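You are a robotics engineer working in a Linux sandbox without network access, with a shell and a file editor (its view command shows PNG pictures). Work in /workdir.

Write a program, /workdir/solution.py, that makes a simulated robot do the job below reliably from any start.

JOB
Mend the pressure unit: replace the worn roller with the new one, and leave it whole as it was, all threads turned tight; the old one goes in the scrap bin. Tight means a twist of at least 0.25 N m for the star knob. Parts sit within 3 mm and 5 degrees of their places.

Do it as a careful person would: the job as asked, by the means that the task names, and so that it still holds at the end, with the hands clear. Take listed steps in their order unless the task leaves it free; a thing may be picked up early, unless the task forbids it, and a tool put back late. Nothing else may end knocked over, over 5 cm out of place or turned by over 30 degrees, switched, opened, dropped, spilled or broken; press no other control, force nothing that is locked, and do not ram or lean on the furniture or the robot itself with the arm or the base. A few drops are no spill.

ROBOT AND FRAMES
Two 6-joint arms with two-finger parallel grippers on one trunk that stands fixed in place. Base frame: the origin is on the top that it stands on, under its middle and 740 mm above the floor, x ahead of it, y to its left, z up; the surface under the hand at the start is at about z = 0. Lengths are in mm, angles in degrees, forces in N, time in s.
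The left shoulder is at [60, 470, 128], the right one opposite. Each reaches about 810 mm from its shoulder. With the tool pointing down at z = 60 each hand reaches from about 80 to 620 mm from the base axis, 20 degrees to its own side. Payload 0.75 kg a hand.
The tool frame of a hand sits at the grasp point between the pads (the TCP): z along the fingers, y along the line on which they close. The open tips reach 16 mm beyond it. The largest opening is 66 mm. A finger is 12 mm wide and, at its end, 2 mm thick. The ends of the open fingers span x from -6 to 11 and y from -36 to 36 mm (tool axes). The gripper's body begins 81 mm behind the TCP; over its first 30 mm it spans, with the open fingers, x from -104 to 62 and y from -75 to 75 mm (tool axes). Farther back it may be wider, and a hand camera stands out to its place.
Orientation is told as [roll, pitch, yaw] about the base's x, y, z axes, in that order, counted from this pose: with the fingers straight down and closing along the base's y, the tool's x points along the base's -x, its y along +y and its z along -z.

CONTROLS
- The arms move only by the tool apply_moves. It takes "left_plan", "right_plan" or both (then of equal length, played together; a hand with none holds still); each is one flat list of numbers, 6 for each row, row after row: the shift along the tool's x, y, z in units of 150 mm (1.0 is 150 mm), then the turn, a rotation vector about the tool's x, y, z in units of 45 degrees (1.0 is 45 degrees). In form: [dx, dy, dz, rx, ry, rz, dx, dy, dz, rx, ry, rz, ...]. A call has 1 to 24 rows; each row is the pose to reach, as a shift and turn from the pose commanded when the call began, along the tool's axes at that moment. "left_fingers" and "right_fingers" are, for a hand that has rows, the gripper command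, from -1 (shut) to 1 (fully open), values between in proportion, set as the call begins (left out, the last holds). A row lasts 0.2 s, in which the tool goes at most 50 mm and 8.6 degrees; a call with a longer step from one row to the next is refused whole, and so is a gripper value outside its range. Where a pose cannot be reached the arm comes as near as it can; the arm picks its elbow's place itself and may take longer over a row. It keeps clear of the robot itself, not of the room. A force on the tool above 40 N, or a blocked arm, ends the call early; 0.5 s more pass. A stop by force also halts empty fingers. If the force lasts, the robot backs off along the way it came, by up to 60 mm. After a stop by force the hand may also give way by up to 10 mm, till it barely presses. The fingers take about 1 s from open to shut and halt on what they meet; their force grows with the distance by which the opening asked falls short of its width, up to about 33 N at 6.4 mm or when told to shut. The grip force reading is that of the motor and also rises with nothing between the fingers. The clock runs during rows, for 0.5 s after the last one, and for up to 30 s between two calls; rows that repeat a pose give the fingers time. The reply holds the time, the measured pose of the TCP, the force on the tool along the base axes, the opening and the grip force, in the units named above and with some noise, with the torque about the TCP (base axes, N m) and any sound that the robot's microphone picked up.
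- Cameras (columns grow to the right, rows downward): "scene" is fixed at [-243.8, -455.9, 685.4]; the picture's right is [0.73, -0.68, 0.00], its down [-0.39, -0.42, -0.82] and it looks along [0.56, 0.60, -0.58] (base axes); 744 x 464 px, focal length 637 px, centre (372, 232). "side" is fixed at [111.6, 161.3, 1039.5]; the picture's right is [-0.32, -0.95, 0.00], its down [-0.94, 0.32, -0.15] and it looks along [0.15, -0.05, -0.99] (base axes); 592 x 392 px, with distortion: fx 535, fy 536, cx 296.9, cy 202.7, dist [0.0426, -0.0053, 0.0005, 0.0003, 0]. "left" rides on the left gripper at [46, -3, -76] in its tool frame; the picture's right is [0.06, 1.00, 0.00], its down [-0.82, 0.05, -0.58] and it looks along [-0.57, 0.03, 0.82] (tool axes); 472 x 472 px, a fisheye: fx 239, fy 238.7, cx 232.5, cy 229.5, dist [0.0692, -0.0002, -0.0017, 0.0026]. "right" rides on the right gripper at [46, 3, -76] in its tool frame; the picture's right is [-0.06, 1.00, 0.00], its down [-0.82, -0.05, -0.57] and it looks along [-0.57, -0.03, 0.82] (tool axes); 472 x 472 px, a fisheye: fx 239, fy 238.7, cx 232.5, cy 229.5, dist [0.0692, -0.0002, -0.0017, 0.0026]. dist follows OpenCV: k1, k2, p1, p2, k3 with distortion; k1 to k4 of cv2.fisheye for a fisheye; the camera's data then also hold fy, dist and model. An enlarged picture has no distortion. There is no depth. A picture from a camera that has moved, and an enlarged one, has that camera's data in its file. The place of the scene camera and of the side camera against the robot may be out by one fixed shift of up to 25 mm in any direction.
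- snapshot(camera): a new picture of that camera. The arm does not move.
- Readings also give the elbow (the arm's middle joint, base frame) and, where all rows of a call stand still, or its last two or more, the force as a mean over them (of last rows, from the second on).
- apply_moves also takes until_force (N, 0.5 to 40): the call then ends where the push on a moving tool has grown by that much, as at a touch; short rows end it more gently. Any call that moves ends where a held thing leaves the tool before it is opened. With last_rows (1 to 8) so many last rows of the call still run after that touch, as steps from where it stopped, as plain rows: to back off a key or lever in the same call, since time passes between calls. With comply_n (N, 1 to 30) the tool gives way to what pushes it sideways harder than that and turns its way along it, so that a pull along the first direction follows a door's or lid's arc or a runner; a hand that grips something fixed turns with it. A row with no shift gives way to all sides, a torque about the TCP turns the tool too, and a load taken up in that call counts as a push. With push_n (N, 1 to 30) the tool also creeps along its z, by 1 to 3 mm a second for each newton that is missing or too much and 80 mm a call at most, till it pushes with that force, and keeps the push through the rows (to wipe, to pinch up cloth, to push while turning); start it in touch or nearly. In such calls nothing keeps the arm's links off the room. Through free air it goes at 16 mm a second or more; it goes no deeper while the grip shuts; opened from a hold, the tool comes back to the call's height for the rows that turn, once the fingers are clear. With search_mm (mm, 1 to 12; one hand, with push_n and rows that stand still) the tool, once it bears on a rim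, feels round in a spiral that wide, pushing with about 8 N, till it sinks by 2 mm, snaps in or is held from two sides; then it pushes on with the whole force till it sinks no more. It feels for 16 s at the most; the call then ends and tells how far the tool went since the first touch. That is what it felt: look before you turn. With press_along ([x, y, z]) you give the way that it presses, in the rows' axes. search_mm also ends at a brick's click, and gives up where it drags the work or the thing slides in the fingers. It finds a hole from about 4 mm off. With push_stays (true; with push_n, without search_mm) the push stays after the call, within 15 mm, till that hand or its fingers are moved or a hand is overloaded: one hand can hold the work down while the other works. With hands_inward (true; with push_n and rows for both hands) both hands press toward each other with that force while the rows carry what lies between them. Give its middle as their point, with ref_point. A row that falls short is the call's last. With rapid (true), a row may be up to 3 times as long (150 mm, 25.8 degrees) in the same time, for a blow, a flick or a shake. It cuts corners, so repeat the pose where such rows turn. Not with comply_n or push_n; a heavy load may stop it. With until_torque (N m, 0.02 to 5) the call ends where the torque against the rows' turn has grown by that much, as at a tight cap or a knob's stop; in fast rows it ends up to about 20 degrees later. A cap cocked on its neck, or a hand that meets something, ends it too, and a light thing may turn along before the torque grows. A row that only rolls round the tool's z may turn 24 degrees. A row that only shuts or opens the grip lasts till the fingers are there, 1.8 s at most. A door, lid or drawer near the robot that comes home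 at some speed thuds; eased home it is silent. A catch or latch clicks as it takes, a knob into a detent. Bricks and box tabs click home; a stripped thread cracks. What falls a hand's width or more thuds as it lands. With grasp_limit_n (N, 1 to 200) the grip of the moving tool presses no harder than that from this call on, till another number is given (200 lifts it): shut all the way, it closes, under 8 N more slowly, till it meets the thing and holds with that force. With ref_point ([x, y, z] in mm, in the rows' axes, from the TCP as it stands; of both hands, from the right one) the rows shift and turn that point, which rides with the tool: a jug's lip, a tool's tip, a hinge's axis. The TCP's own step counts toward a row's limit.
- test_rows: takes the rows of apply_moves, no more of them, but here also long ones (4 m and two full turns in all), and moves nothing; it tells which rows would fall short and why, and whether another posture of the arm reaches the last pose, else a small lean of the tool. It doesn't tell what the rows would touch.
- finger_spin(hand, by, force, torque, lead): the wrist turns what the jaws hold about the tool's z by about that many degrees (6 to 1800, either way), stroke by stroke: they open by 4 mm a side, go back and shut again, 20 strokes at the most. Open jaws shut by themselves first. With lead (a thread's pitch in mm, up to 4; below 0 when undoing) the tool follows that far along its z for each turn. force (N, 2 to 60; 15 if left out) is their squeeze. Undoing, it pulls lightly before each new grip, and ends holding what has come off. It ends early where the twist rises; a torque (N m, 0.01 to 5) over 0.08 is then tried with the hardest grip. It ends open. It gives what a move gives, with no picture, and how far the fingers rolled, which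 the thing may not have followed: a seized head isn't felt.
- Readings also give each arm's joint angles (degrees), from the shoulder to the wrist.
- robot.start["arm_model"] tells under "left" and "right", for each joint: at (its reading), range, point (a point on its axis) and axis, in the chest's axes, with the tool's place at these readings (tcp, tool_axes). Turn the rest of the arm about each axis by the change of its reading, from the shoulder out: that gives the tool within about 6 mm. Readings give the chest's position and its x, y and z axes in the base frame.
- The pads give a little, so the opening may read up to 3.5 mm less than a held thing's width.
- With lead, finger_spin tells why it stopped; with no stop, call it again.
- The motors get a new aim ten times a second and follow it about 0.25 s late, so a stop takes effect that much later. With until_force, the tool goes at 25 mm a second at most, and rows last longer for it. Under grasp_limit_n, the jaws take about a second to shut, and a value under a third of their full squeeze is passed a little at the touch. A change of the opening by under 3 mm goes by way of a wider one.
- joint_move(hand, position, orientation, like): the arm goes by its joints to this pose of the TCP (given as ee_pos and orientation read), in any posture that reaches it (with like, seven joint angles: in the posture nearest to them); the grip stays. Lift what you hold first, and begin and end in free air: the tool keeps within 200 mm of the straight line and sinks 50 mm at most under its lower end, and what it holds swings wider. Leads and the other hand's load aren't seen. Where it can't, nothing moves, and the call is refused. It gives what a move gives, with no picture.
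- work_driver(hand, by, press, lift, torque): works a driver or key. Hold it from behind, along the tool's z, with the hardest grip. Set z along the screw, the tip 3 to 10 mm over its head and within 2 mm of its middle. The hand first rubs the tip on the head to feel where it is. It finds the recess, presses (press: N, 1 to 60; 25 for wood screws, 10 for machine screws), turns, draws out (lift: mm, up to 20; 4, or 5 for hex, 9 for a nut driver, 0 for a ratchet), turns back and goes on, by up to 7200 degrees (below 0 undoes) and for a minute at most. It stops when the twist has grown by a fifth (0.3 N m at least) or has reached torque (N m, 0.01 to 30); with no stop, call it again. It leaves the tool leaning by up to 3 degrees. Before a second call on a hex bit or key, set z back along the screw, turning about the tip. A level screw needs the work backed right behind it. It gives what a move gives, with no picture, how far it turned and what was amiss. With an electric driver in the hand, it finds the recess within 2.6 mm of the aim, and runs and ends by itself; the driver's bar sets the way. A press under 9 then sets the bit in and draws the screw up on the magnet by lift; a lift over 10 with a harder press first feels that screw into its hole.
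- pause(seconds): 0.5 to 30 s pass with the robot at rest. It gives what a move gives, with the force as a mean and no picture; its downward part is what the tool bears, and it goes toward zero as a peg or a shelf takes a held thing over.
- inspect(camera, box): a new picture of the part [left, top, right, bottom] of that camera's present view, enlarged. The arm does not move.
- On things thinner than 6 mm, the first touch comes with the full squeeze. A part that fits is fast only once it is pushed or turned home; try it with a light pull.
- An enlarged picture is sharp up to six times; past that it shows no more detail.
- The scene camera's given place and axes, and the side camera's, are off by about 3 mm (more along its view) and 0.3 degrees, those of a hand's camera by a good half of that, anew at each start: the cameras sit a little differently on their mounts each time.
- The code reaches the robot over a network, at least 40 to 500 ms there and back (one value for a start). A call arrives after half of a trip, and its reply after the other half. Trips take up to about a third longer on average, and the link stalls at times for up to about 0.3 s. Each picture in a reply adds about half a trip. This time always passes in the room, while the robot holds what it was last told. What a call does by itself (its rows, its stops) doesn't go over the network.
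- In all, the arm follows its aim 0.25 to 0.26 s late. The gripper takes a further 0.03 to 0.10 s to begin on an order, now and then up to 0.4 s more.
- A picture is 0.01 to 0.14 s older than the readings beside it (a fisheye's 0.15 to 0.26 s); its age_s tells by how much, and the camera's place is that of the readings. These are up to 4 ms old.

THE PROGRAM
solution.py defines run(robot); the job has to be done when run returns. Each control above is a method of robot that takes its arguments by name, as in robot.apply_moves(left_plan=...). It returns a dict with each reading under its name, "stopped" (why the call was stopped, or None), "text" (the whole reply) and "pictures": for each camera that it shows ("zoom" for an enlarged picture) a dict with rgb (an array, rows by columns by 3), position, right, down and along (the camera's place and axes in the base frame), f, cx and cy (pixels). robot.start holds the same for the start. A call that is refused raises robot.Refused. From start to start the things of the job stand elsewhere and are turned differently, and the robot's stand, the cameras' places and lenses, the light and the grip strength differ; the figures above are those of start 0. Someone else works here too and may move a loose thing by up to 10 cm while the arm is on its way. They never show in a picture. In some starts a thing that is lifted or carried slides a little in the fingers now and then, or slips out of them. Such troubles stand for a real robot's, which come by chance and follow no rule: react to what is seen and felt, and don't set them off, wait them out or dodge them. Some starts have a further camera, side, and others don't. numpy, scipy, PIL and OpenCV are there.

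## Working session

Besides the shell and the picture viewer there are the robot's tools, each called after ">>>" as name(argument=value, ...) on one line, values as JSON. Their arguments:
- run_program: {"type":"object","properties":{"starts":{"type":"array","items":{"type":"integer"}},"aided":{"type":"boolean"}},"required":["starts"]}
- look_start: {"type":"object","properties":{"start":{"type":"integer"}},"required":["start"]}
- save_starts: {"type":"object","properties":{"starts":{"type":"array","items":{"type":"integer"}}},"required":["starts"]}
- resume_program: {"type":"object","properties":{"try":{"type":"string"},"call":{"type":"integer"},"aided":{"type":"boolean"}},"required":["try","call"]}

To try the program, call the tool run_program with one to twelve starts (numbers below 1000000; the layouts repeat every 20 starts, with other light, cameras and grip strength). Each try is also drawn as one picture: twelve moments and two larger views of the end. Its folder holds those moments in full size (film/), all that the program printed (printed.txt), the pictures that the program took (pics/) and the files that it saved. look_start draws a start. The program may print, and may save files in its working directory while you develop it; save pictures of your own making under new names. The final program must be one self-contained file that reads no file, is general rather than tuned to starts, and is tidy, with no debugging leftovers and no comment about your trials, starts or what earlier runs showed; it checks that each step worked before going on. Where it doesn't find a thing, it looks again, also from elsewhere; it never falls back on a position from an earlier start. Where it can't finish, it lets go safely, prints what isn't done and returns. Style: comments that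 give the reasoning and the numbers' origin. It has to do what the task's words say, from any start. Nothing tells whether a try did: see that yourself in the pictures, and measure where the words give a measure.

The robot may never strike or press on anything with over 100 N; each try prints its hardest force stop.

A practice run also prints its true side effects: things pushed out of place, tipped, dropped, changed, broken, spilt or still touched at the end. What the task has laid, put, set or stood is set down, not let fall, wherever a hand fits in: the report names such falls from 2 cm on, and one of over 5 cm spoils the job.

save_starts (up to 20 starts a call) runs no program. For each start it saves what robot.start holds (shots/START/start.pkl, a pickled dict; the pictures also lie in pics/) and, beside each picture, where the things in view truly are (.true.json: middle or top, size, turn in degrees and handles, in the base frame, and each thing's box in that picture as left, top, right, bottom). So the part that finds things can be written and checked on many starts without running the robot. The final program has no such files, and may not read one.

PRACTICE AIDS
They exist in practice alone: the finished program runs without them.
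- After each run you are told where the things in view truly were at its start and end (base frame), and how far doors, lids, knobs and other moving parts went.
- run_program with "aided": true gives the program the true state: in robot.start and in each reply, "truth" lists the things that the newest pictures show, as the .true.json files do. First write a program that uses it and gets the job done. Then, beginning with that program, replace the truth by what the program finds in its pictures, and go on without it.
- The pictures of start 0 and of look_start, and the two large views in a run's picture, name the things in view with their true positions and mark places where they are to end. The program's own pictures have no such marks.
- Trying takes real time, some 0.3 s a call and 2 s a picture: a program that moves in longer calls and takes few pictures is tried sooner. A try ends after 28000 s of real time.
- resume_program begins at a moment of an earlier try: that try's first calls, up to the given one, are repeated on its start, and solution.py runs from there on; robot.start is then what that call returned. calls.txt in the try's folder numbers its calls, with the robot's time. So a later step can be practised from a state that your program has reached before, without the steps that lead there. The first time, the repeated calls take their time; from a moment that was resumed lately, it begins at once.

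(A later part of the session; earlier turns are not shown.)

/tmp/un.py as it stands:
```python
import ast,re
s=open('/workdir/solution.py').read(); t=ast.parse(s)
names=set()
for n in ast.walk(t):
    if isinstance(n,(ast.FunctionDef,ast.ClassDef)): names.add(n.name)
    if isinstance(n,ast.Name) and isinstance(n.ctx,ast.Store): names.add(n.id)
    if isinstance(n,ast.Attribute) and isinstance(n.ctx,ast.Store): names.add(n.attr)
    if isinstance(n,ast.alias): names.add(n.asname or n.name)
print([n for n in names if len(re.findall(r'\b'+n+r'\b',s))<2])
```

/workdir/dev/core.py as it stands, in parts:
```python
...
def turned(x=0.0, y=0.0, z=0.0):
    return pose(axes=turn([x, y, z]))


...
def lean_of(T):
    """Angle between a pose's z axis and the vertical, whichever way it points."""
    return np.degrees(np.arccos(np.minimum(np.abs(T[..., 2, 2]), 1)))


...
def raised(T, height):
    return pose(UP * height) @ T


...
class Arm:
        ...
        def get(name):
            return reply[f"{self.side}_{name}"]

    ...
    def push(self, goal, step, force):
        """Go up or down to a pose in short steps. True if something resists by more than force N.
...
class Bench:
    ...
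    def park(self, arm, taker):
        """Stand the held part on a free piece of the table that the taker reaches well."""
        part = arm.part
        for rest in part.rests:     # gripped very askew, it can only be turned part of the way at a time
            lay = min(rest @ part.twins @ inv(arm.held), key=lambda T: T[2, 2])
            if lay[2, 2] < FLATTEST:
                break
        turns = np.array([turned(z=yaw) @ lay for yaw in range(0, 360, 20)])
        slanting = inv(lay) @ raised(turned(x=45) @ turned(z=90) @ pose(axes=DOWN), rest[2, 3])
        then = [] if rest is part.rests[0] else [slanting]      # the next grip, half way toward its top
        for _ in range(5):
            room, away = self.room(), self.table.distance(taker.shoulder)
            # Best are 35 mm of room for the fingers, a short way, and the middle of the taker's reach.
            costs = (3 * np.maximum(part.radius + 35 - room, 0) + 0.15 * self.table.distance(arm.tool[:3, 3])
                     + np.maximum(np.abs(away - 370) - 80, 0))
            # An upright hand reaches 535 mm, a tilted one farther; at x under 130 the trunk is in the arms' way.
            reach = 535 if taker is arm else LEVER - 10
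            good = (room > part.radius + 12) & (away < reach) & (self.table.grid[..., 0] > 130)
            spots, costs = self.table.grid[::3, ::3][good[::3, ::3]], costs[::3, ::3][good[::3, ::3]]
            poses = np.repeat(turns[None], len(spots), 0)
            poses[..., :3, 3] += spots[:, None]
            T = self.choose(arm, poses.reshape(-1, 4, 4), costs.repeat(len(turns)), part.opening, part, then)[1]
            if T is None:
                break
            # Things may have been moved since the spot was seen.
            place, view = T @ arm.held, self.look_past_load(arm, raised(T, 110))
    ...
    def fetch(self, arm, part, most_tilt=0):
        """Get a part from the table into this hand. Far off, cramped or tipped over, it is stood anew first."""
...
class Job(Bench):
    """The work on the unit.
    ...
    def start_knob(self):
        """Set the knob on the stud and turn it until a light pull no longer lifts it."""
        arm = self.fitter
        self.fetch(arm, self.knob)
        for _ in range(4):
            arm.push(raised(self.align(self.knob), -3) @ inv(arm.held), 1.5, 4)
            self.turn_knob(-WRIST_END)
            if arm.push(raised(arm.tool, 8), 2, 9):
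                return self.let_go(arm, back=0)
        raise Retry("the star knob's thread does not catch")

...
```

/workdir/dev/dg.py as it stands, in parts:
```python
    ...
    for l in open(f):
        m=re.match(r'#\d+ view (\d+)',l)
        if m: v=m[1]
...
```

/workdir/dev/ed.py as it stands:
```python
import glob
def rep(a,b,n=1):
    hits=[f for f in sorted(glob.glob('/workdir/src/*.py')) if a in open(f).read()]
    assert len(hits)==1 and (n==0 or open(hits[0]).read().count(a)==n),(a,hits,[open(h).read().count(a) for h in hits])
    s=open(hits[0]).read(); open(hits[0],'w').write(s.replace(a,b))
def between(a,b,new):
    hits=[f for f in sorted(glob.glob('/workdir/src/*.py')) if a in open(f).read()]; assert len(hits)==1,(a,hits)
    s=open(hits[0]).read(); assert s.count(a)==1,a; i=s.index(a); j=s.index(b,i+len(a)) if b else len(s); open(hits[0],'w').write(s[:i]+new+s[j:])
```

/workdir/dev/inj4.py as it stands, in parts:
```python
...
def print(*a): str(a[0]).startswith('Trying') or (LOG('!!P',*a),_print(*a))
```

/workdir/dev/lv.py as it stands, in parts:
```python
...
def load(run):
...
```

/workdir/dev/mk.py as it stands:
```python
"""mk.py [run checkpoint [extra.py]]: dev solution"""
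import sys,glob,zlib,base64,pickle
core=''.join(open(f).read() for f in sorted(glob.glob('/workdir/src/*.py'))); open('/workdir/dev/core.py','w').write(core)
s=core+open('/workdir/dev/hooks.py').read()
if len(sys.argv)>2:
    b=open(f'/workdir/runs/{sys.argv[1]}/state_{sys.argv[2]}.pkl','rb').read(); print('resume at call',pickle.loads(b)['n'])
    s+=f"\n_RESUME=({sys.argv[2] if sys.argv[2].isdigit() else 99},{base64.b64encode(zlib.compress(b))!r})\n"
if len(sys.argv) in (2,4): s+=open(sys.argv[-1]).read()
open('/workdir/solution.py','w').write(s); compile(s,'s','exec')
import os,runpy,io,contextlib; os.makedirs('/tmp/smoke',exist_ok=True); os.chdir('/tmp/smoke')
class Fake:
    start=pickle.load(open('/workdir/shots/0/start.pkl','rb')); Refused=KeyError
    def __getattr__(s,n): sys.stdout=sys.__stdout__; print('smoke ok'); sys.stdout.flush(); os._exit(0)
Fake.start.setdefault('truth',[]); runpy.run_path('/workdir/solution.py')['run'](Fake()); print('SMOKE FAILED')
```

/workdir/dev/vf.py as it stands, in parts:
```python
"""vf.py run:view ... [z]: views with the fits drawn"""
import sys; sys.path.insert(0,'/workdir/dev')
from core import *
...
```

View /workdir/view/a.png

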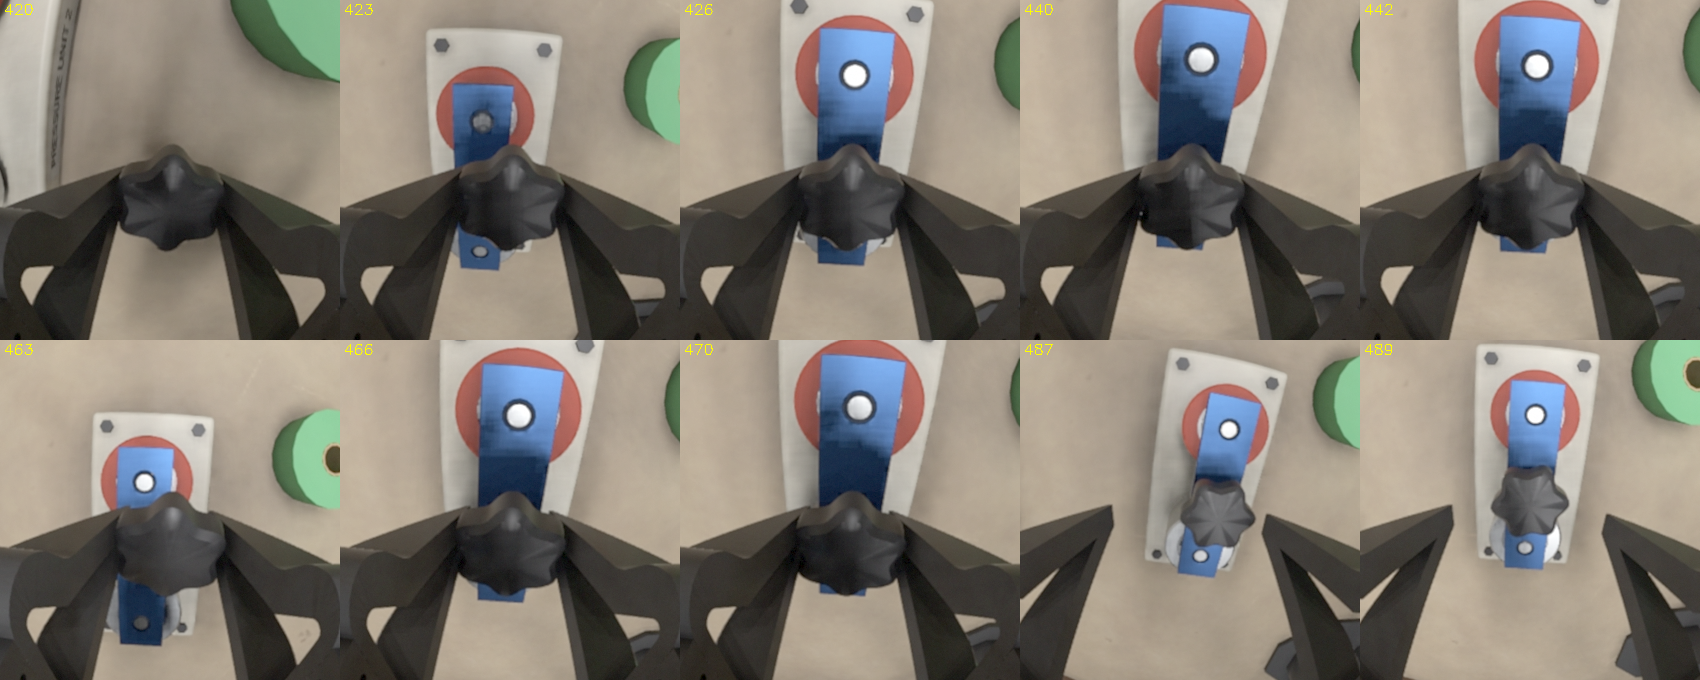

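```bash
cd /workdir && awk '$1>=397 && $1<=440 {printf "%s:%.1f ", $1, $2-p} {p=$2}' runs/042_start103/calls.txt; cp solution.py bak/solution_042.py; python3 dev/mk.py
```

```text
397:0.1 398:2.7 399:1.0 400:1.1 401:1.3 402:1.3 403:1.3 404:1.3 405:1.3 406:1.2 407:1.3 408:4.3 409:1.3 410:1.2 411:1.3 412:1.3 413:1.3 414:1.3 415:5.5 416:4.9 417:0.2 418:2.4 419:1.7 420:0.2 421:1.3 422:1.1 423:1.1 424:0.1 425:1.5 426:1.3 427:1.3 428:1.3 429:1.3 430:1.3 431:1.2 432:4.5 433:0.9 434:1.7 435:2.1 436:2.3 437:0.9 438:5.6 439:5.5 440:0.2 smoke ok
```

>>> run_program(starts=[103], aided=true)

```text
start 103: the program ran to its end; ended at 691 s after 434 calls; force stops 0; side effects: none; picture: runs/043_start103/film.png
truly, at the start (base frame, mm): steel roller middle [330.0, 195.0, 51.0], turned -90.0 degrees; new roller middle [292.0, -31.0, 23.0], turned 95.0 degrees; bridge plate middle [330.0, 150.0, 79.0], turned -90.0 degrees; star knob middle [330.0, 150.0, 96.0], turned -90.0 degrees; worn roller middle [330.0, 105.0, 51.0], turned -90.0 degrees; scrap bin top [394.0, -154.0, 4.0], turned -91.0 degrees; pressure unit base middle [330.0, 150.0, 46.0], turned -90.0 degrees; scrap bin middle [394.0, -154.0, 25.0], turned -91.0 degrees; label roll middle [180.0, 70.0, 20.0], turned -90.0 degrees; leaflet middle [618.0, 13.0, 133.0], turned -93.0 degrees
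truly, at the end (base frame, mm): steel roller middle [330.0, 195.0, 51.0], turned -90.0 degrees; new roller middle [330.0, 105.0, 51.0], turned 57.0 degrees; bridge plate middle [330.0, 150.0, 79.0], turned -90.0 degrees; star knob middle [330.0, 150.0, 96.0], turned 29.0 degrees; worn roller middle [395.0, -157.0, 27.0], turned 176.0 degrees; scrap bin top [394.0, -154.0, 4.0], turned -91.0 degrees; pressure unit base middle [330.0, 150.0, 46.0], turned -90.0 degrees; scrap bin middle [394.0, -154.0, 25.0], turned -91.0 degrees; label roll middle [180.0, 70.0, 20.0], turned -90.0 degrees
Trying again, as the new roller has moved.
The star knob is tightened to 0.46 N m.
The unit is mended, and the worn roller is in the scrap bin.
calls 434 t 690.9 cpu 19
```

```bash
cd /workdir && cat > solution.py <<'E'
def run(robot):
    s=robot.start
    print({k:s[k] for k in s if k.startswith('left_') and 'elbow' not in k}, s.get('stopped'))
    robot.snapshot(camera='left')
E
```

```text
(no output)
```

>>> resume_program(try="042_start103", call=431, aided=true)

```text
start 103: the program ran to its end; ended at 658 s after 1 calls; force stops 0; side effects: pu knob is still touched; picture: runs/044_start103/film.png
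truly, at the start (base frame, mm): steel roller middle [330.0, 195.0, 51.0], turned -90.0 degrees; new roller middle [292.0, -31.0, 23.0], turned 95.0 degrees; bridge plate middle [330.0, 150.0, 79.0], turned -90.0 degrees; star knob middle [330.0, 150.0, 96.0], turned -90.0 degrees; worn roller middle [330.0, 105.0, 51.0], turned -90.0 degrees; scrap bin top [394.0, -154.0, 4.0], turned -91.0 degrees; pressure unit base middle [330.0, 150.0, 46.0], turned -90.0 degrees; scrap bin middle [394.0, -154.0, 25.0], turned -91.0 degrees; label roll middle [180.0, 70.0, 20.0], turned -90.0 degrees; leaflet middle [618.0, 13.0, 133.0], turned -93.0 degrees
truly, at the end (base frame, mm): steel roller middle [330.0, 195.0, 51.0], turned -90.0 degrees; new roller middle [330.0, 105.0, 51.0], turned -91.0 degrees; bridge plate middle [330.0, 150.0, 79.0], turned -90.0 degrees; star knob middle [330.0, 150.0, 103.0], turned -149.0 degrees; worn roller middle [396.0, -156.0, 27.0], turned 166.0 degrees; scrap bin top [394.0, -154.0, 4.0], turned -91.0 degrees; pressure unit base middle [330.0, 150.0, 46.0], turned -90.0 degrees; label roll middle [180.0, 70.0, 20.0], turned -90.0 degrees; leaflet middle [618.0, 13.0, 133.0], turned -93.0 degrees; scrap bin middle [394.0, -154.0, 25.0], turned -91.0 degrees
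{'left_ee_pos': [332.6, 155.2, 106.6], 'left_orientation': [-0.1, -10.0, 89.6], 'left_contact_force': [1.6, -2.8, 13.2], 'left_mean force': [0.92, -1.98, 12.34], 'left_wrist_torque': [0.18, 0.15, 0.0], 'left_finger_gap': 33.1, 'left_grip_force': 29.9, 'left_joint angles': [52.1, 19.4, 0.0, 87.6, -6.3, 80.8, 143.1]} None
```

>>> resume_program(try="042_start103", call=432, aided=true)

```text
start 103: the program ran to its end; ended at 663 s after 1 calls; force stops 0; side effects: pu knob is still touched; picture: runs/045_start103/film.png
truly, at the start (base frame, mm): steel roller middle [330.0, 195.0, 51.0], turned -90.0 degrees; new roller middle [292.0, -31.0, 23.0], turned 95.0 degrees; bridge plate middle [330.0, 150.0, 79.0], turned -90.0 degrees; star knob middle [330.0, 150.0, 96.0], turned -90.0 degrees; worn roller middle [330.0, 105.0, 51.0], turned -90.0 degrees; scrap bin top [394.0, -154.0, 4.0], turned -91.0 degrees; pressure unit base middle [330.0, 150.0, 46.0], turned -90.0 degrees; scrap bin middle [394.0, -154.0, 25.0], turned -91.0 degrees; label roll middle [180.0, 70.0, 20.0], turned -90.0 degrees; leaflet middle [618.0, 13.0, 133.0], turned -93.0 degrees
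truly, at the end (base frame, mm): steel roller middle [319.0, 202.0, 51.0], turned -96.0 degrees; new roller middle [309.0, 113.0, 51.0], turned -97.0 degrees; bridge plate middle [314.0, 157.0, 79.0], turned -96.0 degrees; star knob middle [314.0, 157.0, 102.0], turned -53.0 degrees; worn roller middle [396.0, -156.0, 27.0], turned 166.0 degrees; scrap bin top [394.0, -154.0, 4.0], turned -91.0 degrees; pressure unit base middle [314.0, 157.0, 46.0], turned -96.0 degrees; label roll middle [180.0, 70.0, 20.0], turned -90.0 degrees; leaflet middle [618.0, 13.0, 133.0], turned -93.0 degrees; scrap bin middle [394.0, -154.0, 25.0], turned -91.0 degrees
{'left_ee_pos': [338.2, 149.6, 100.5], 'left_orientation': [-7.8, -5.2, 140.7], 'left_contact_force': [8.9, -12.9, -3.9], 'left_mean force': [8.51, -12.33, -4.65], 'left_wrist_torque': [0.64, -0.36, 0.52], 'left_finger_gap': 19.3, 'left_grip_force': 29.9, 'left_joint angles': [52.1, 20.6, 0.0, 87.0, -6.6, 79.3, -166.1]} None
```

```bash
cd /workdir && cp bak/solution_042.py solution.py && cat > /tmp/q4.py <<'E'
import sys; sys.path.insert(0,'/workdir/dev')
from vf import *
import glob,re
rows=[]
for f in sorted(glob.glob('/workdir/runs/0[34]*_start*/log.txt')):
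    run=f.split('/')[-2]; t=open(f).read()
    blocks=re.findall(r'align star knob(.*?)(?:<+ align|!!)',t,re.S)
    if not blocks or run<'030': continue
    try: V=load(run)
    except Exception: continue
    for k,b in enumerate(blocks):
        vs=[int(x) for x in re.findall(r'view (\d+)',b)]
        o=[]
        for v in vs:
            d=V[v]
            if not d.get('fits'): continue
            ft=max(d['fits'],key=lambda f:f['share']); H=inv(ft.get('tool',d['tool']))@ft['T']
            o.append((round(float(lean_of(H)),1),round(float(norm(H[:2,3])),1),round(float(H[2,3]),1)))
        if o: rows.append((o[-1],o[0],k,run[2:].replace('_start','/')))
rows.sort()
A=np.array([r[0] for r in rows]); print(len(rows)); print(np.percentile(A,[10,50,90,97,100],axis=0))
for r in rows[-10:]: print(*r)
print('later tries',[r for r in rows if r[2]])
E
python3 /tmp/q4.py
```

```text
25
[[ 0.3  0.2  6.4]
 [ 1.0  0.6  7.7]
 [ 2.2  1.2  8.7]
 [ 5.1  1.4 10.5]
 [ 5.8  1.5 10.6]]
(1.1, 0.5, 7.7) (0.4, 1.0, 8.3) 0 5/54
(1.4, 0.9, 6.6) (0.2, 0.3, 8.2) 0 6/57
(1.5, 0.7, 10.6) (2.0, 0.0, 11.2) 0 6/59
(1.6, 0.8, 7.9) (0.8, 0.7, 8.2) 2 0/32
(1.7, 0.8, 7.5) (1.0, 1.2, 7.9) 2 0/21
(1.9, 1.5, 8.0) (0.6, 1.1, 8.0) 3 0/20
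(2.0, 0.6, 5.7) (1.2, 0.2, 7.1) 0 6/61
(2.4, 0.2, 7.2) (0.6, 0.2, 7.6) 0 6/62
(4.8, 0.8, 10.5) (4.5, 1.0, 11.9) 0 0/51
(5.8, 0.8, 8.7) (6.1, 1.2, 9.5) 0 0/21
later tries [((0.2, 0.5, 7.8), (0.2, 0.5, 7.8), 1, '0/36'), ((0.3, 1.4, 7.7), (0.9, 0.9, 8.1), 2, '0/39'), ((0.8, 1.0, 8.6), (0.8, 1.0, 8.6), 1, '0/20'), ((0.9, 0.4, 8.0), (0.4, 0.5, 8.1), 2, '0/36'), ((1.6, 0.8, 7.9), (0.8, 0.7, 8.2), 2, '0/32'), ((1.7, 0.8, 7.5), (1.0, 1.2, 7.9), 2, '0/21'), ((1.9, 1.5, 8.0), (0.6, 1.1, 8.0), 3, '0/20')]
```

```bash
cd /workdir/dev && cat > /tmp/p1.py <<'E'
from ed import *
rep("""        self.fetch(arm, self.knob)
        for _ in range(4):
            arm.push(raised(self.align(self.knob), -3) @ inv(arm.held), 1.5, 4)
""","""        for _ in range(5):
            self.fetch(arm, self.knob)
            seat = self.align(self.knob)
            if lean_of(arm.held) > 6:       # three times the usual: turning, it would wobble and shove the unit
                self.park(arm, arm)
                continue
            arm.push(raised(seat, -3) @ inv(arm.held), 1.5, 4)
""")
E
python3 - < /tmp/p1.py; cat > x6.py <<'E'
_al=Job.align; _X=[]
def align(s,p):
    r=_al(s,p)
    if p is s.knob and not _X: _X.append(1); s.fitter.held=s.fitter.held@turned(y=9)
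    return r
Job.align=align
E
cd ..; grep "CHECK 6" runs/043_start103/log.txt; python3 dev/mk.py 043_start103 6 dev/x6.py
```

```text
CHECK 6 318 509.8
resume at call 318
smoke ok
```

>>> resume_program(try="043_start103", call=318, aided=true)

```text
start 103: the program ran to its end; ended at 764 s after 175 calls; force stops 0; side effects: none; picture: runs/046_start103/film.png
truly, at the start (base frame, mm): steel roller middle [330.0, 195.0, 51.0], turned -90.0 degrees; new roller middle [292.0, -31.0, 23.0], turned 95.0 degrees; bridge plate middle [330.0, 150.0, 79.0], turned -90.0 degrees; star knob middle [330.0, 150.0, 96.0], turned -90.0 degrees; worn roller middle [330.0, 105.0, 51.0], turned -90.0 degrees; scrap bin top [394.0, -154.0, 4.0], turned -91.0 degrees; pressure unit base middle [330.0, 150.0, 46.0], turned -90.0 degrees; scrap bin middle [394.0, -154.0, 25.0], turned -91.0 degrees; label roll middle [180.0, 70.0, 20.0], turned -90.0 degrees; leaflet middle [618.0, 13.0, 133.0], turned -93.0 degrees
truly, at the end (base frame, mm): steel roller middle [330.0, 195.0, 51.0], turned -90.0 degrees; new roller middle [330.0, 105.0, 51.0], turned 57.0 degrees; bridge plate middle [330.0, 150.0, 79.0], turned -90.0 degrees; star knob middle [330.0, 150.0, 96.0], turned 28.0 degrees; worn roller middle [395.0, -157.0, 27.0], turned 176.0 degrees; scrap bin top [394.0, -154.0, 4.0], turned -91.0 degrees; pressure unit base middle [330.0, 150.0, 46.0], turned -90.0 degrees; scrap bin middle [394.0, -154.0, 25.0], turned -91.0 degrees; label roll middle [180.0, 70.0, 20.0], turned -90.0 degrees
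The star knob is tightened to 0.57 N m.
The unit is mended, and the worn roller is in the scrap bin.
calls 493 t 764.2 cpu 7
```

```bash
cd /workdir && grep "^!!\|^>\{2,4\} " runs/046_start103/log.txt | grep -v "settle\|close\|let_go" | head -16 | cut -c1-100; cat src/*.py | awk 'length>120'; cat src/*.py > solution.py; python3 /tmp/un.py; cp -r src bak/src_0010
```

```text
>> fit_knob #318 t510.0
>>> start_knob #318 t510.0
>>>> fetch left star knob #318 t510.0
>>>> align star knob #330 t525.7
>>>> park left left #336 t534.0
>>>> fetch left star knob #353 t560.2
>>>> align star knob #363 t571.8
>>>> push [334.4 148.2 100.6] 1.50 4 #370 t581.6
>>>> turn_knob -168.00 #373 t586.3
>>>> push [333.8 148.0 114.6] 2 9 #374 t590.8
>>> grip_knob 138.00 #377 t594.9
>>> turn_knob -168.00 #381 t602.1
>>> grip_knob 138.00 #384 t609.3
>>> turn_knob -168.00 #387 t615.8
>>> grip_knob 138.00 #390 t622.6
>>> turn_knob -168.00 #395 t630.9
[]
```

>>> run_program(starts=[110,111,112,113,114,115,116,117,118,119])

```text
start 110: the program ran to its end; ended at 644 s after 426 calls; force stops 0; side effects: none; picture: runs/047_start110/film.png
truly, at the start (base frame, mm): steel roller middle [330.0, 195.0, 51.0], turned -90.0 degrees; new roller middle [195.0, -24.0, 23.0], turned -74.0 degrees; bridge plate middle [330.0, 150.0, 79.0], turned -90.0 degrees; star knob middle [330.0, 150.0, 96.0], turned -90.0 degrees; worn roller middle [330.0, 105.0, 51.0], turned -90.0 degrees; scrap bin top [437.0, -189.0, 4.0], turned -104.0 degrees; pressure unit base middle [330.0, 150.0, 46.0], turned -90.0 degrees; label roll middle [180.0, 70.0, 20.0], turned -90.0 degrees; leaflet middle [551.0, 153.0, 133.0], turned -102.0 degrees; scrap bin middle [437.0, -189.0, 25.0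], turned -104.0 degrees
truly, at the end (base frame, mm): steel roller middle [330.0, 195.0, 51.0], turned -90.0 degrees; new roller middle [330.0, 105.0, 51.0], turned 52.0 degrees; bridge plate middle [330.0, 150.0, 79.0], turned -90.0 degrees; star knob middle [330.0, 150.0, 96.0], turned 87.0 degrees; worn roller middle [440.0, -191.0, 27.0], turned -97.0 degrees; scrap bin top [437.0, -189.0, 4.0], turned -104.0 degrees; pressure unit base middle [330.0, 150.0, 46.0], turned -90.0 degrees; scrap bin middle [437.0, -189.0, 25.0], turned -104.0 degrees; label roll middle [180.0, 70.0, 20.0], turned -90.0 degrees; leaflet middle [551.0, 153.0, 133.0], turned -102.0 degrees
The star knob is tightened to 0.50 N m.
The unit is mended, and the worn roller is in the scrap bin.

start 111: the program ran to its end; ended at 615 s after 435 calls; force stops 0; side effects: none; picture: runs/047_start111/film.png
truly, at the start (base frame, mm): steel roller middle [330.0, 195.0, 51.0], turned -90.0 degrees; new roller middle [331.0, -5.0, 23.0], turned -144.0 degrees; bridge plate middle [330.0, 150.0, 79.0], turned -90.0 degrees; star knob middle [330.0, 150.0, 96.0], turned -90.0 degrees; worn roller middle [330.0, 105.0, 51.0], turned -90.0 degrees; scrap bin top [438.0, -196.0, 4.0], turned -112.0 degrees; pressure unit base middle [330.0, 150.0, 46.0], turned -90.0 degrees; scrap bin middle [438.0, -196.0, 25.0], turned -112.0 degrees; leaflet middle [521.0, 139.0, 133.0], turned -81.0 degrees; label roll middle [180.0, 70.0, 20.0], turned -90.0 degrees
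truly, at the end (base frame, mm): steel roller middle [330.0, 195.0, 51.0], turned -90.0 degrees; new roller middle [330.0, 105.0, 51.0], turned -131.0 degrees; bridge plate middle [330.0, 150.0, 79.0], turned -90.0 degrees; star knob middle [330.0, 150.0, 96.0], turned 29.0 degrees; worn roller middle [441.0, -196.0, 27.0], turned -180.0 degrees; scrap bin top [438.0, -196.0, 4.0], turned -112.0 degrees; pressure unit base middle [330.0, 150.0, 46.0], turned -90.0 degrees; scrap bin middle [438.0, -196.0, 25.0], turned -112.0 degrees; leaflet middle [521.0, 139.0, 133.0], turned -81.0 degrees; label roll middle [180.0, 70.0, 20.0], turned -90.0 degrees
The star knob is tightened to 0.49 N m.
The unit is mended, and the worn roller is in the scrap bin.

start 112: the program ran to its end; ended at 679 s after 433 calls; force stops 0; side effects: none; picture: runs/047_start112/film.png
truly, at the start (base frame, mm): steel roller middle [280.0, 195.0, 51.0], turned -90.0 degrees; new roller middle [397.0, 79.0, 23.0], turned -179.0 degrees; bridge plate middle [280.0, 150.0, 79.0], turned -90.0 degrees; star knob middle [280.0, 150.0, 96.0], turned -90.0 degrees; worn roller middle [280.0, 105.0, 51.0], turned -90.0 degrees; scrap bin top [204.0, -181.0, 4.0], turned -52.0 degrees; pressure unit base middle [280.0, 150.0, 46.0], turned -90.0 degrees; scrap bin middle [204.0, -181.0, 25.0], turned -52.0 degrees; leaflet middle [554.0, 87.0, 133.0], turned -92.0 degrees; label roll middle [130.0, 70.0, 20.0], turned -90.0 degrees
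truly, at the end (base frame, mm): steel roller middle [280.0, 195.0, 51.0], turned -90.0 degrees; new roller middle [280.0, 105.0, 51.0], turned 90.0 degrees; bridge plate middle [280.0, 150.0, 79.0], turned -90.0 degrees; star knob middle [280.0, 150.0, 96.0], turned 28.0 degrees; worn roller middle [209.0, -185.0, 27.0], turned -142.0 degrees; scrap bin top [204.0, -181.0, 4.0], turned -52.0 degrees; scrap bin middle [204.0, -181.0, 25.0], turned -52.0 degrees; pressure unit base middle [280.0, 150.0, 46.0], turned -90.0 degrees; label roll middle [130.0, 70.0, 20.0], turned -90.0 degrees; leaflet middle [554.0, 87.0, 133.0], turned -92.0 degrees; glue slug middle [630.0, -330.0, 25.0], turned -90.0 degrees
The star knob is tightened to 0.45 N m.
The unit is mended, and the worn roller is in the scrap bin.

start 113: the program ran to its end; ended at 664 s after 439 calls; force stops 0; side effects: none; picture: runs/047_start113/film.png
truly, at the start (base frame, mm): steel roller middle [330.0, 195.0, 51.0], turned -90.0 degrees; new roller middle [334.0, -5.0, 23.0], turned -161.0 degrees; bridge plate middle [330.0, 150.0, 79.0], turned -90.0 degrees; star knob middle [330.0, 150.0, 96.0], turned -90.0 degrees; worn roller middle [330.0, 105.0, 51.0], turned -90.0 degrees; scrap bin top [243.0, -182.0, 4.0], turned -89.0 degrees; pressure unit base middle [330.0, 150.0, 46.0], turned -90.0 degrees; scrap bin middle [243.0, -182.0, 25.0], turned -89.0 degrees; label roll middle [180.0, 70.0, 20.0], turned -90.0 degrees; leaflet middle [631.0, 72.0, 133.0], turned -84.0 degrees
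truly, at the end (base frame, mm): steel roller middle [330.0, 195.0, 51.0], turned -90.0 degrees; new roller middle [330.0, 105.0, 51.0], turned 14.0 degrees; bridge plate middle [330.0, 150.0, 79.0], turned -90.0 degrees; star knob middle [330.0, 150.0, 96.0], turned 28.0 degrees; worn roller middle [245.0, -182.0, 27.0], turned 123.0 degrees; scrap bin top [243.0, -182.0, 4.0], turned -89.0 degrees; scrap bin middle [243.0, -182.0, 25.0], turned -89.0 degrees; pressure unit base middle [330.0, 150.0, 46.0], turned -90.0 degrees; label roll middle [180.0, 70.0, 20.0], turned -90.0 degrees
The star knob is tightened to 0.45 N m.
The unit is mended, and the worn roller is in the scrap bin.

start 114: the program ran to its end; ended at 712 s after 475 calls; force stops 0; side effects: none; picture: runs/047_start114/film.png
truly, at the start (base frame, mm): steel roller middle [330.0, 195.0, 51.0], turned -90.0 degrees; new roller middle [409.0, -30.0, 23.0], turned 169.0 degrees; bridge plate middle [330.0, 150.0, 79.0], turned -90.0 degrees; star knob middle [330.0, 150.0, 96.0], turned -90.0 degrees; worn roller middle [330.0, 105.0, 51.0], turned -90.0 degrees; scrap bin top [346.0, -211.0, 4.0], turned -91.0 degrees; pressure unit base middle [330.0, 150.0, 46.0], turned -90.0 degrees; scrap bin middle [346.0, -211.0, 25.0], turned -91.0 degrees; label roll middle [180.0, 70.0, 20.0], turned -90.0 degrees; leaflet middle [552.0, 263.0, 133.0], turned -94.0 degrees
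truly, at the end (base frame, mm): steel roller middle [330.0, 195.0, 51.0], turned -90.0 degrees; new roller middle [330.0, 105.0, 51.0], turned -133.0 degrees; bridge plate middle [330.0, 150.0, 79.0], turned -90.0 degrees; star knob middle [330.0, 150.0, 96.0], turned 25.0 degrees; worn roller middle [348.0, -213.0, 27.0], turned 141.0 degrees; scrap bin top [346.0, -210.0, 4.0], turned -91.0 degrees; scrap bin middle [346.0, -210.0, 25.0], turned -91.0 degrees; pressure unit base middle [330.0, 150.0, 46.0], turned -90.0 degrees; leaflet middle [552.0, 263.0, 133.0], turned -94.0 degrees; label roll middle [180.0, 70.0, 20.0], turned -90.0 degrees
The star knob is tightened to 0.54 N m.
The unit is mended, and the worn roller is in the scrap bin.

start 115: the program ran to its end; ended at 692 s after 473 calls; force stops 0; side effects: none; picture: runs/047_start115/film.png
truly, at the start (base frame, mm): steel roller middle [280.0, 145.0, 51.0], turned -90.0 degrees; new roller middle [190.0, -79.0, 23.0], turned -12.0 degrees; bridge plate middle [280.0, 100.0, 79.0], turned -90.0 degrees; star knob middle [280.0, 100.0, 96.0], turned -90.0 degrees; worn roller middle [280.0, 55.0, 51.0], turned -90.0 degrees; scrap bin top [347.0, -128.0, 4.0], turned -62.0 degrees; pressure unit base middle [280.0, 100.0, 46.0], turned -90.0 degrees; scrap bin middle [347.0, -128.0, 25.0], turned -62.0 degrees; leaflet middle [581.0, 109.0, 133.0], turned -91.0 degrees; label roll middle [130.0, 20.0, 20.0], turned -90.0 degrees
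truly, at the end (base frame, mm): steel roller middle [280.0, 145.0, 51.0], turned -90.0 degrees; new roller middle [280.0, 55.0, 51.0], turned 155.0 degrees; bridge plate middle [280.0, 100.0, 79.0], turned -90.0 degrees; star knob middle [280.0, 100.0, 96.0], turned 25.0 degrees; worn roller middle [351.0, -129.0, 27.0], turned -82.0 degrees; scrap bin top [348.0, -127.0, 4.0], turned -62.0 degrees; scrap bin middle [348.0, -127.0, 25.0], turned -62.0 degrees; pressure unit base middle [280.0, 100.0, 46.0], turned -90.0 degrees; label roll middle [130.0, 20.0, 20.0], turned -90.0 degrees; leaflet middle [581.0, 109.0, 133.0], turned -91.0 degrees; glue slug middle [630.0, -380.0, 25.0], turned -90.0 degrees
The star knob is tightened to 0.52 N m.
The unit is mended, and the worn roller is in the scrap bin.

start 116: the program ran to its end; ended at 858 s after 498 calls; force stops 0; side effects: none; picture: runs/047_start116/film.png
truly, at the start (base frame, mm): steel roller middle [330.0, 195.0, 51.0], turned -90.0 degrees; new roller middle [454.0, -60.0, 23.0], turned -9.0 degrees; bridge plate middle [330.0, 150.0, 79.0], turned -90.0 degrees; star knob middle [330.0, 150.0, 96.0], turned -90.0 degrees; worn roller middle [330.0, 105.0, 51.0], turned -90.0 degrees; scrap bin top [393.0, -207.0, 4.0], turned -118.0 degrees; pressure unit base middle [330.0, 150.0, 46.0], turned -90.0 degrees; label roll middle [180.0, 70.0, 20.0], turned -90.0 degrees; scrap bin middle [393.0, -207.0, 25.0], turned -118.0 degrees; leaflet middle [609.0, 230.0, 133.0], turned -91.0 degrees
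truly, at the end (base frame, mm): steel roller middle [330.0, 195.0, 51.0], turned -90.0 degrees; new roller middle [330.0, 105.0, 51.0], turned -100.0 degrees; bridge plate middle [330.0, 150.0, 79.0], turned -90.0 degrees; star knob middle [330.0, 150.0, 96.0], turned 146.0 degrees; worn roller middle [395.0, -211.0, 27.0], turned -155.0 degrees; scrap bin top [393.0, -207.0, 4.0], turned -118.0 degrees; scrap bin middle [393.0, -207.0, 25.0], turned -118.0 degrees; pressure unit base middle [330.0, 150.0, 46.0], turned -90.0 degrees; label roll middle [180.0, 70.0, 20.0], turned -90.0 degrees; leaflet middle [609.0, 230.0, 133.0], turned -91.0 degrees
Trying again, as the worn roller has moved.
The star knob is tightened to 0.57 N m.
The unit is mended, and the worn roller is in the scrap bin.

start 117: the program ran to its end; ended at 754 s after 474 calls; force stops 0; side effects: none; picture: runs/047_start117/film.png
truly, at the start (base frame, mm): steel roller middle [280.0, 145.0, 51.0], turned -90.0 degrees; new roller middle [397.0, -9.0, 23.0], turned -132.0 degrees; bridge plate middle [280.0, 100.0, 79.0], turned -90.0 degrees; star knob middle [280.0, 100.0, 96.0], turned -90.0 degrees; worn roller middle [280.0, 55.0, 51.0], turned -90.0 degrees; scrap bin top [214.0, -190.0, 4.0], turned -84.0 degrees; pressure unit base middle [280.0, 100.0, 46.0], turned -90.0 degrees; leaflet middle [559.0, 99.0, 133.0], turned -90.0 degrees; scrap bin middle [214.0, -190.0, 25.0], turned -84.0 degrees; label roll middle [130.0, 20.0, 20.0], turned -90.0 degrees
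truly, at the end (base frame, mm): steel roller middle [280.0, 145.0, 51.0], turned -90.0 degrees; new roller middle [280.0, 55.0, 51.0], turned -105.0 degrees; bridge plate middle [280.0, 100.0, 79.0], turned -90.0 degrees; star knob middle [280.0, 100.0, 96.0], turned 28.0 degrees; worn roller middle [218.0, -190.0, 27.0], turned -100.0 degrees; scrap bin top [214.0, -189.0, 4.0], turned -84.0 degrees; scrap bin middle [214.0, -189.0, 25.0], turned -84.0 degrees; pressure unit base middle [280.0, 100.0, 46.0], turned -90.0 degrees; leaflet middle [559.0, 99.0, 133.0], turned -90.0 degrees; label roll middle [130.0, 20.0, 20.0], turned -90.0 degrees; glue slug middle [630.0, -380.0, 25.0], turned -90.0 degrees
The star knob is tightened to 0.50 N m.
The unit is mended, and the worn roller is in the scrap bin.

start 118: the program ran to its end; ended at 766 s after 479 calls; force stops 0; side effects: none; picture: runs/047_start118/film.png
truly, at the start (base frame, mm): steel roller middle [330.0, 195.0, 51.0], turned -90.0 degrees; new roller middle [422.0, -67.0, 23.0], turned -6.0 degrees; bridge plate middle [330.0, 150.0, 79.0], turned -90.0 degrees; star knob middle [330.0, 150.0, 96.0], turned -90.0 degrees; worn roller middle [330.0, 105.0, 51.0], turned -90.0 degrees; scrap bin top [294.0, -75.0, 4.0], turned -89.0 degrees; pressure unit base middle [330.0, 150.0, 46.0], turned -90.0 degrees; scrap bin middle [294.0, -75.0, 25.0], turned -89.0 degrees; label roll middle [180.0, 70.0, 20.0], turned -90.0 degrees; leaflet middle [627.0, 152.0, 133.0], turned -91.0 degrees
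truly, at the end (base frame, mm): steel roller middle [330.0, 195.0, 51.0], turned -90.0 degrees; new roller middle [330.0, 105.0, 51.0], turned 131.0 degrees; bridge plate middle [330.0, 150.0, 79.0], turned -90.0 degrees; star knob middle [330.0, 150.0, 96.0], turned 27.0 degrees; worn roller middle [296.0, -77.0, 27.0], turned -58.0 degrees; scrap bin top [294.0, -75.0, 4.0], turned -89.0 degrees; pressure unit base middle [330.0, 150.0, 46.0], turned -90.0 degrees; scrap bin middle [294.0, -75.0, 25.0], turned -89.0 degrees; label roll middle [180.0, 70.0, 20.0], turned -90.0 degrees; leaflet middle [627.0, 152.0, 133.0], turned -91.0 degrees
Trying again, as the new roller has slipped out.
The star knob is tightened to 0.52 N m.
The unit is mended, and the worn roller is in the scrap bin.

start 119: the program ran to its end; ended at 695 s after 443 calls; force stops 0; side effects: none; picture: runs/047_start119/film.png
truly, at the start (base frame, mm): steel roller middle [330.0, 195.0, 51.0], turned -90.0 degrees; new roller middle [219.0, -49.0, 23.0], turned 146.0 degrees; bridge plate middle [330.0, 150.0, 79.0], turned -90.0 degrees; star knob middle [330.0, 150.0, 96.0], turned -90.0 degrees; worn roller middle [330.0, 105.0, 51.0], turned -90.0 degrees; scrap bin top [366.0, -204.0, 4.0], turned -115.0 degrees; pressure unit base middle [330.0, 150.0, 46.0], turned -90.0 degrees; scrap bin middle [366.0, -204.0, 25.0], turned -115.0 degrees; leaflet middle [530.0, 211.0, 133.0], turned -82.0 degrees; label roll middle [180.0, 70.0, 20.0], turned -90.0 degrees
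truly, at the end (base frame, mm): steel roller middle [330.0, 195.0, 51.0], turned -90.0 degrees; new roller middle [330.0, 105.0, 51.0], turned -165.0 degrees; bridge plate middle [330.0, 150.0, 79.0], turned -90.0 degrees; star knob middle [330.0, 150.0, 96.0], turned -152.0 degrees; worn roller middle [371.0, -205.0, 27.0], turned 168.0 degrees; scrap bin middle [367.0, -202.0, 25.0], turned -114.0 degrees; pressure unit base middle [330.0, 150.0, 46.0], turned -90.0 degrees; leaflet middle [530.0, 211.0, 133.0], turned -82.0 degrees; label roll middle [180.0, 70.0, 20.0], turned -90.0 degrees
Trying again, as the worn roller has slipped out.
Trying again, as the star knob has moved.
The star knob is tightened to 0.47 N m.
The unit is mended, and the worn roller is in the scrap bin.
```

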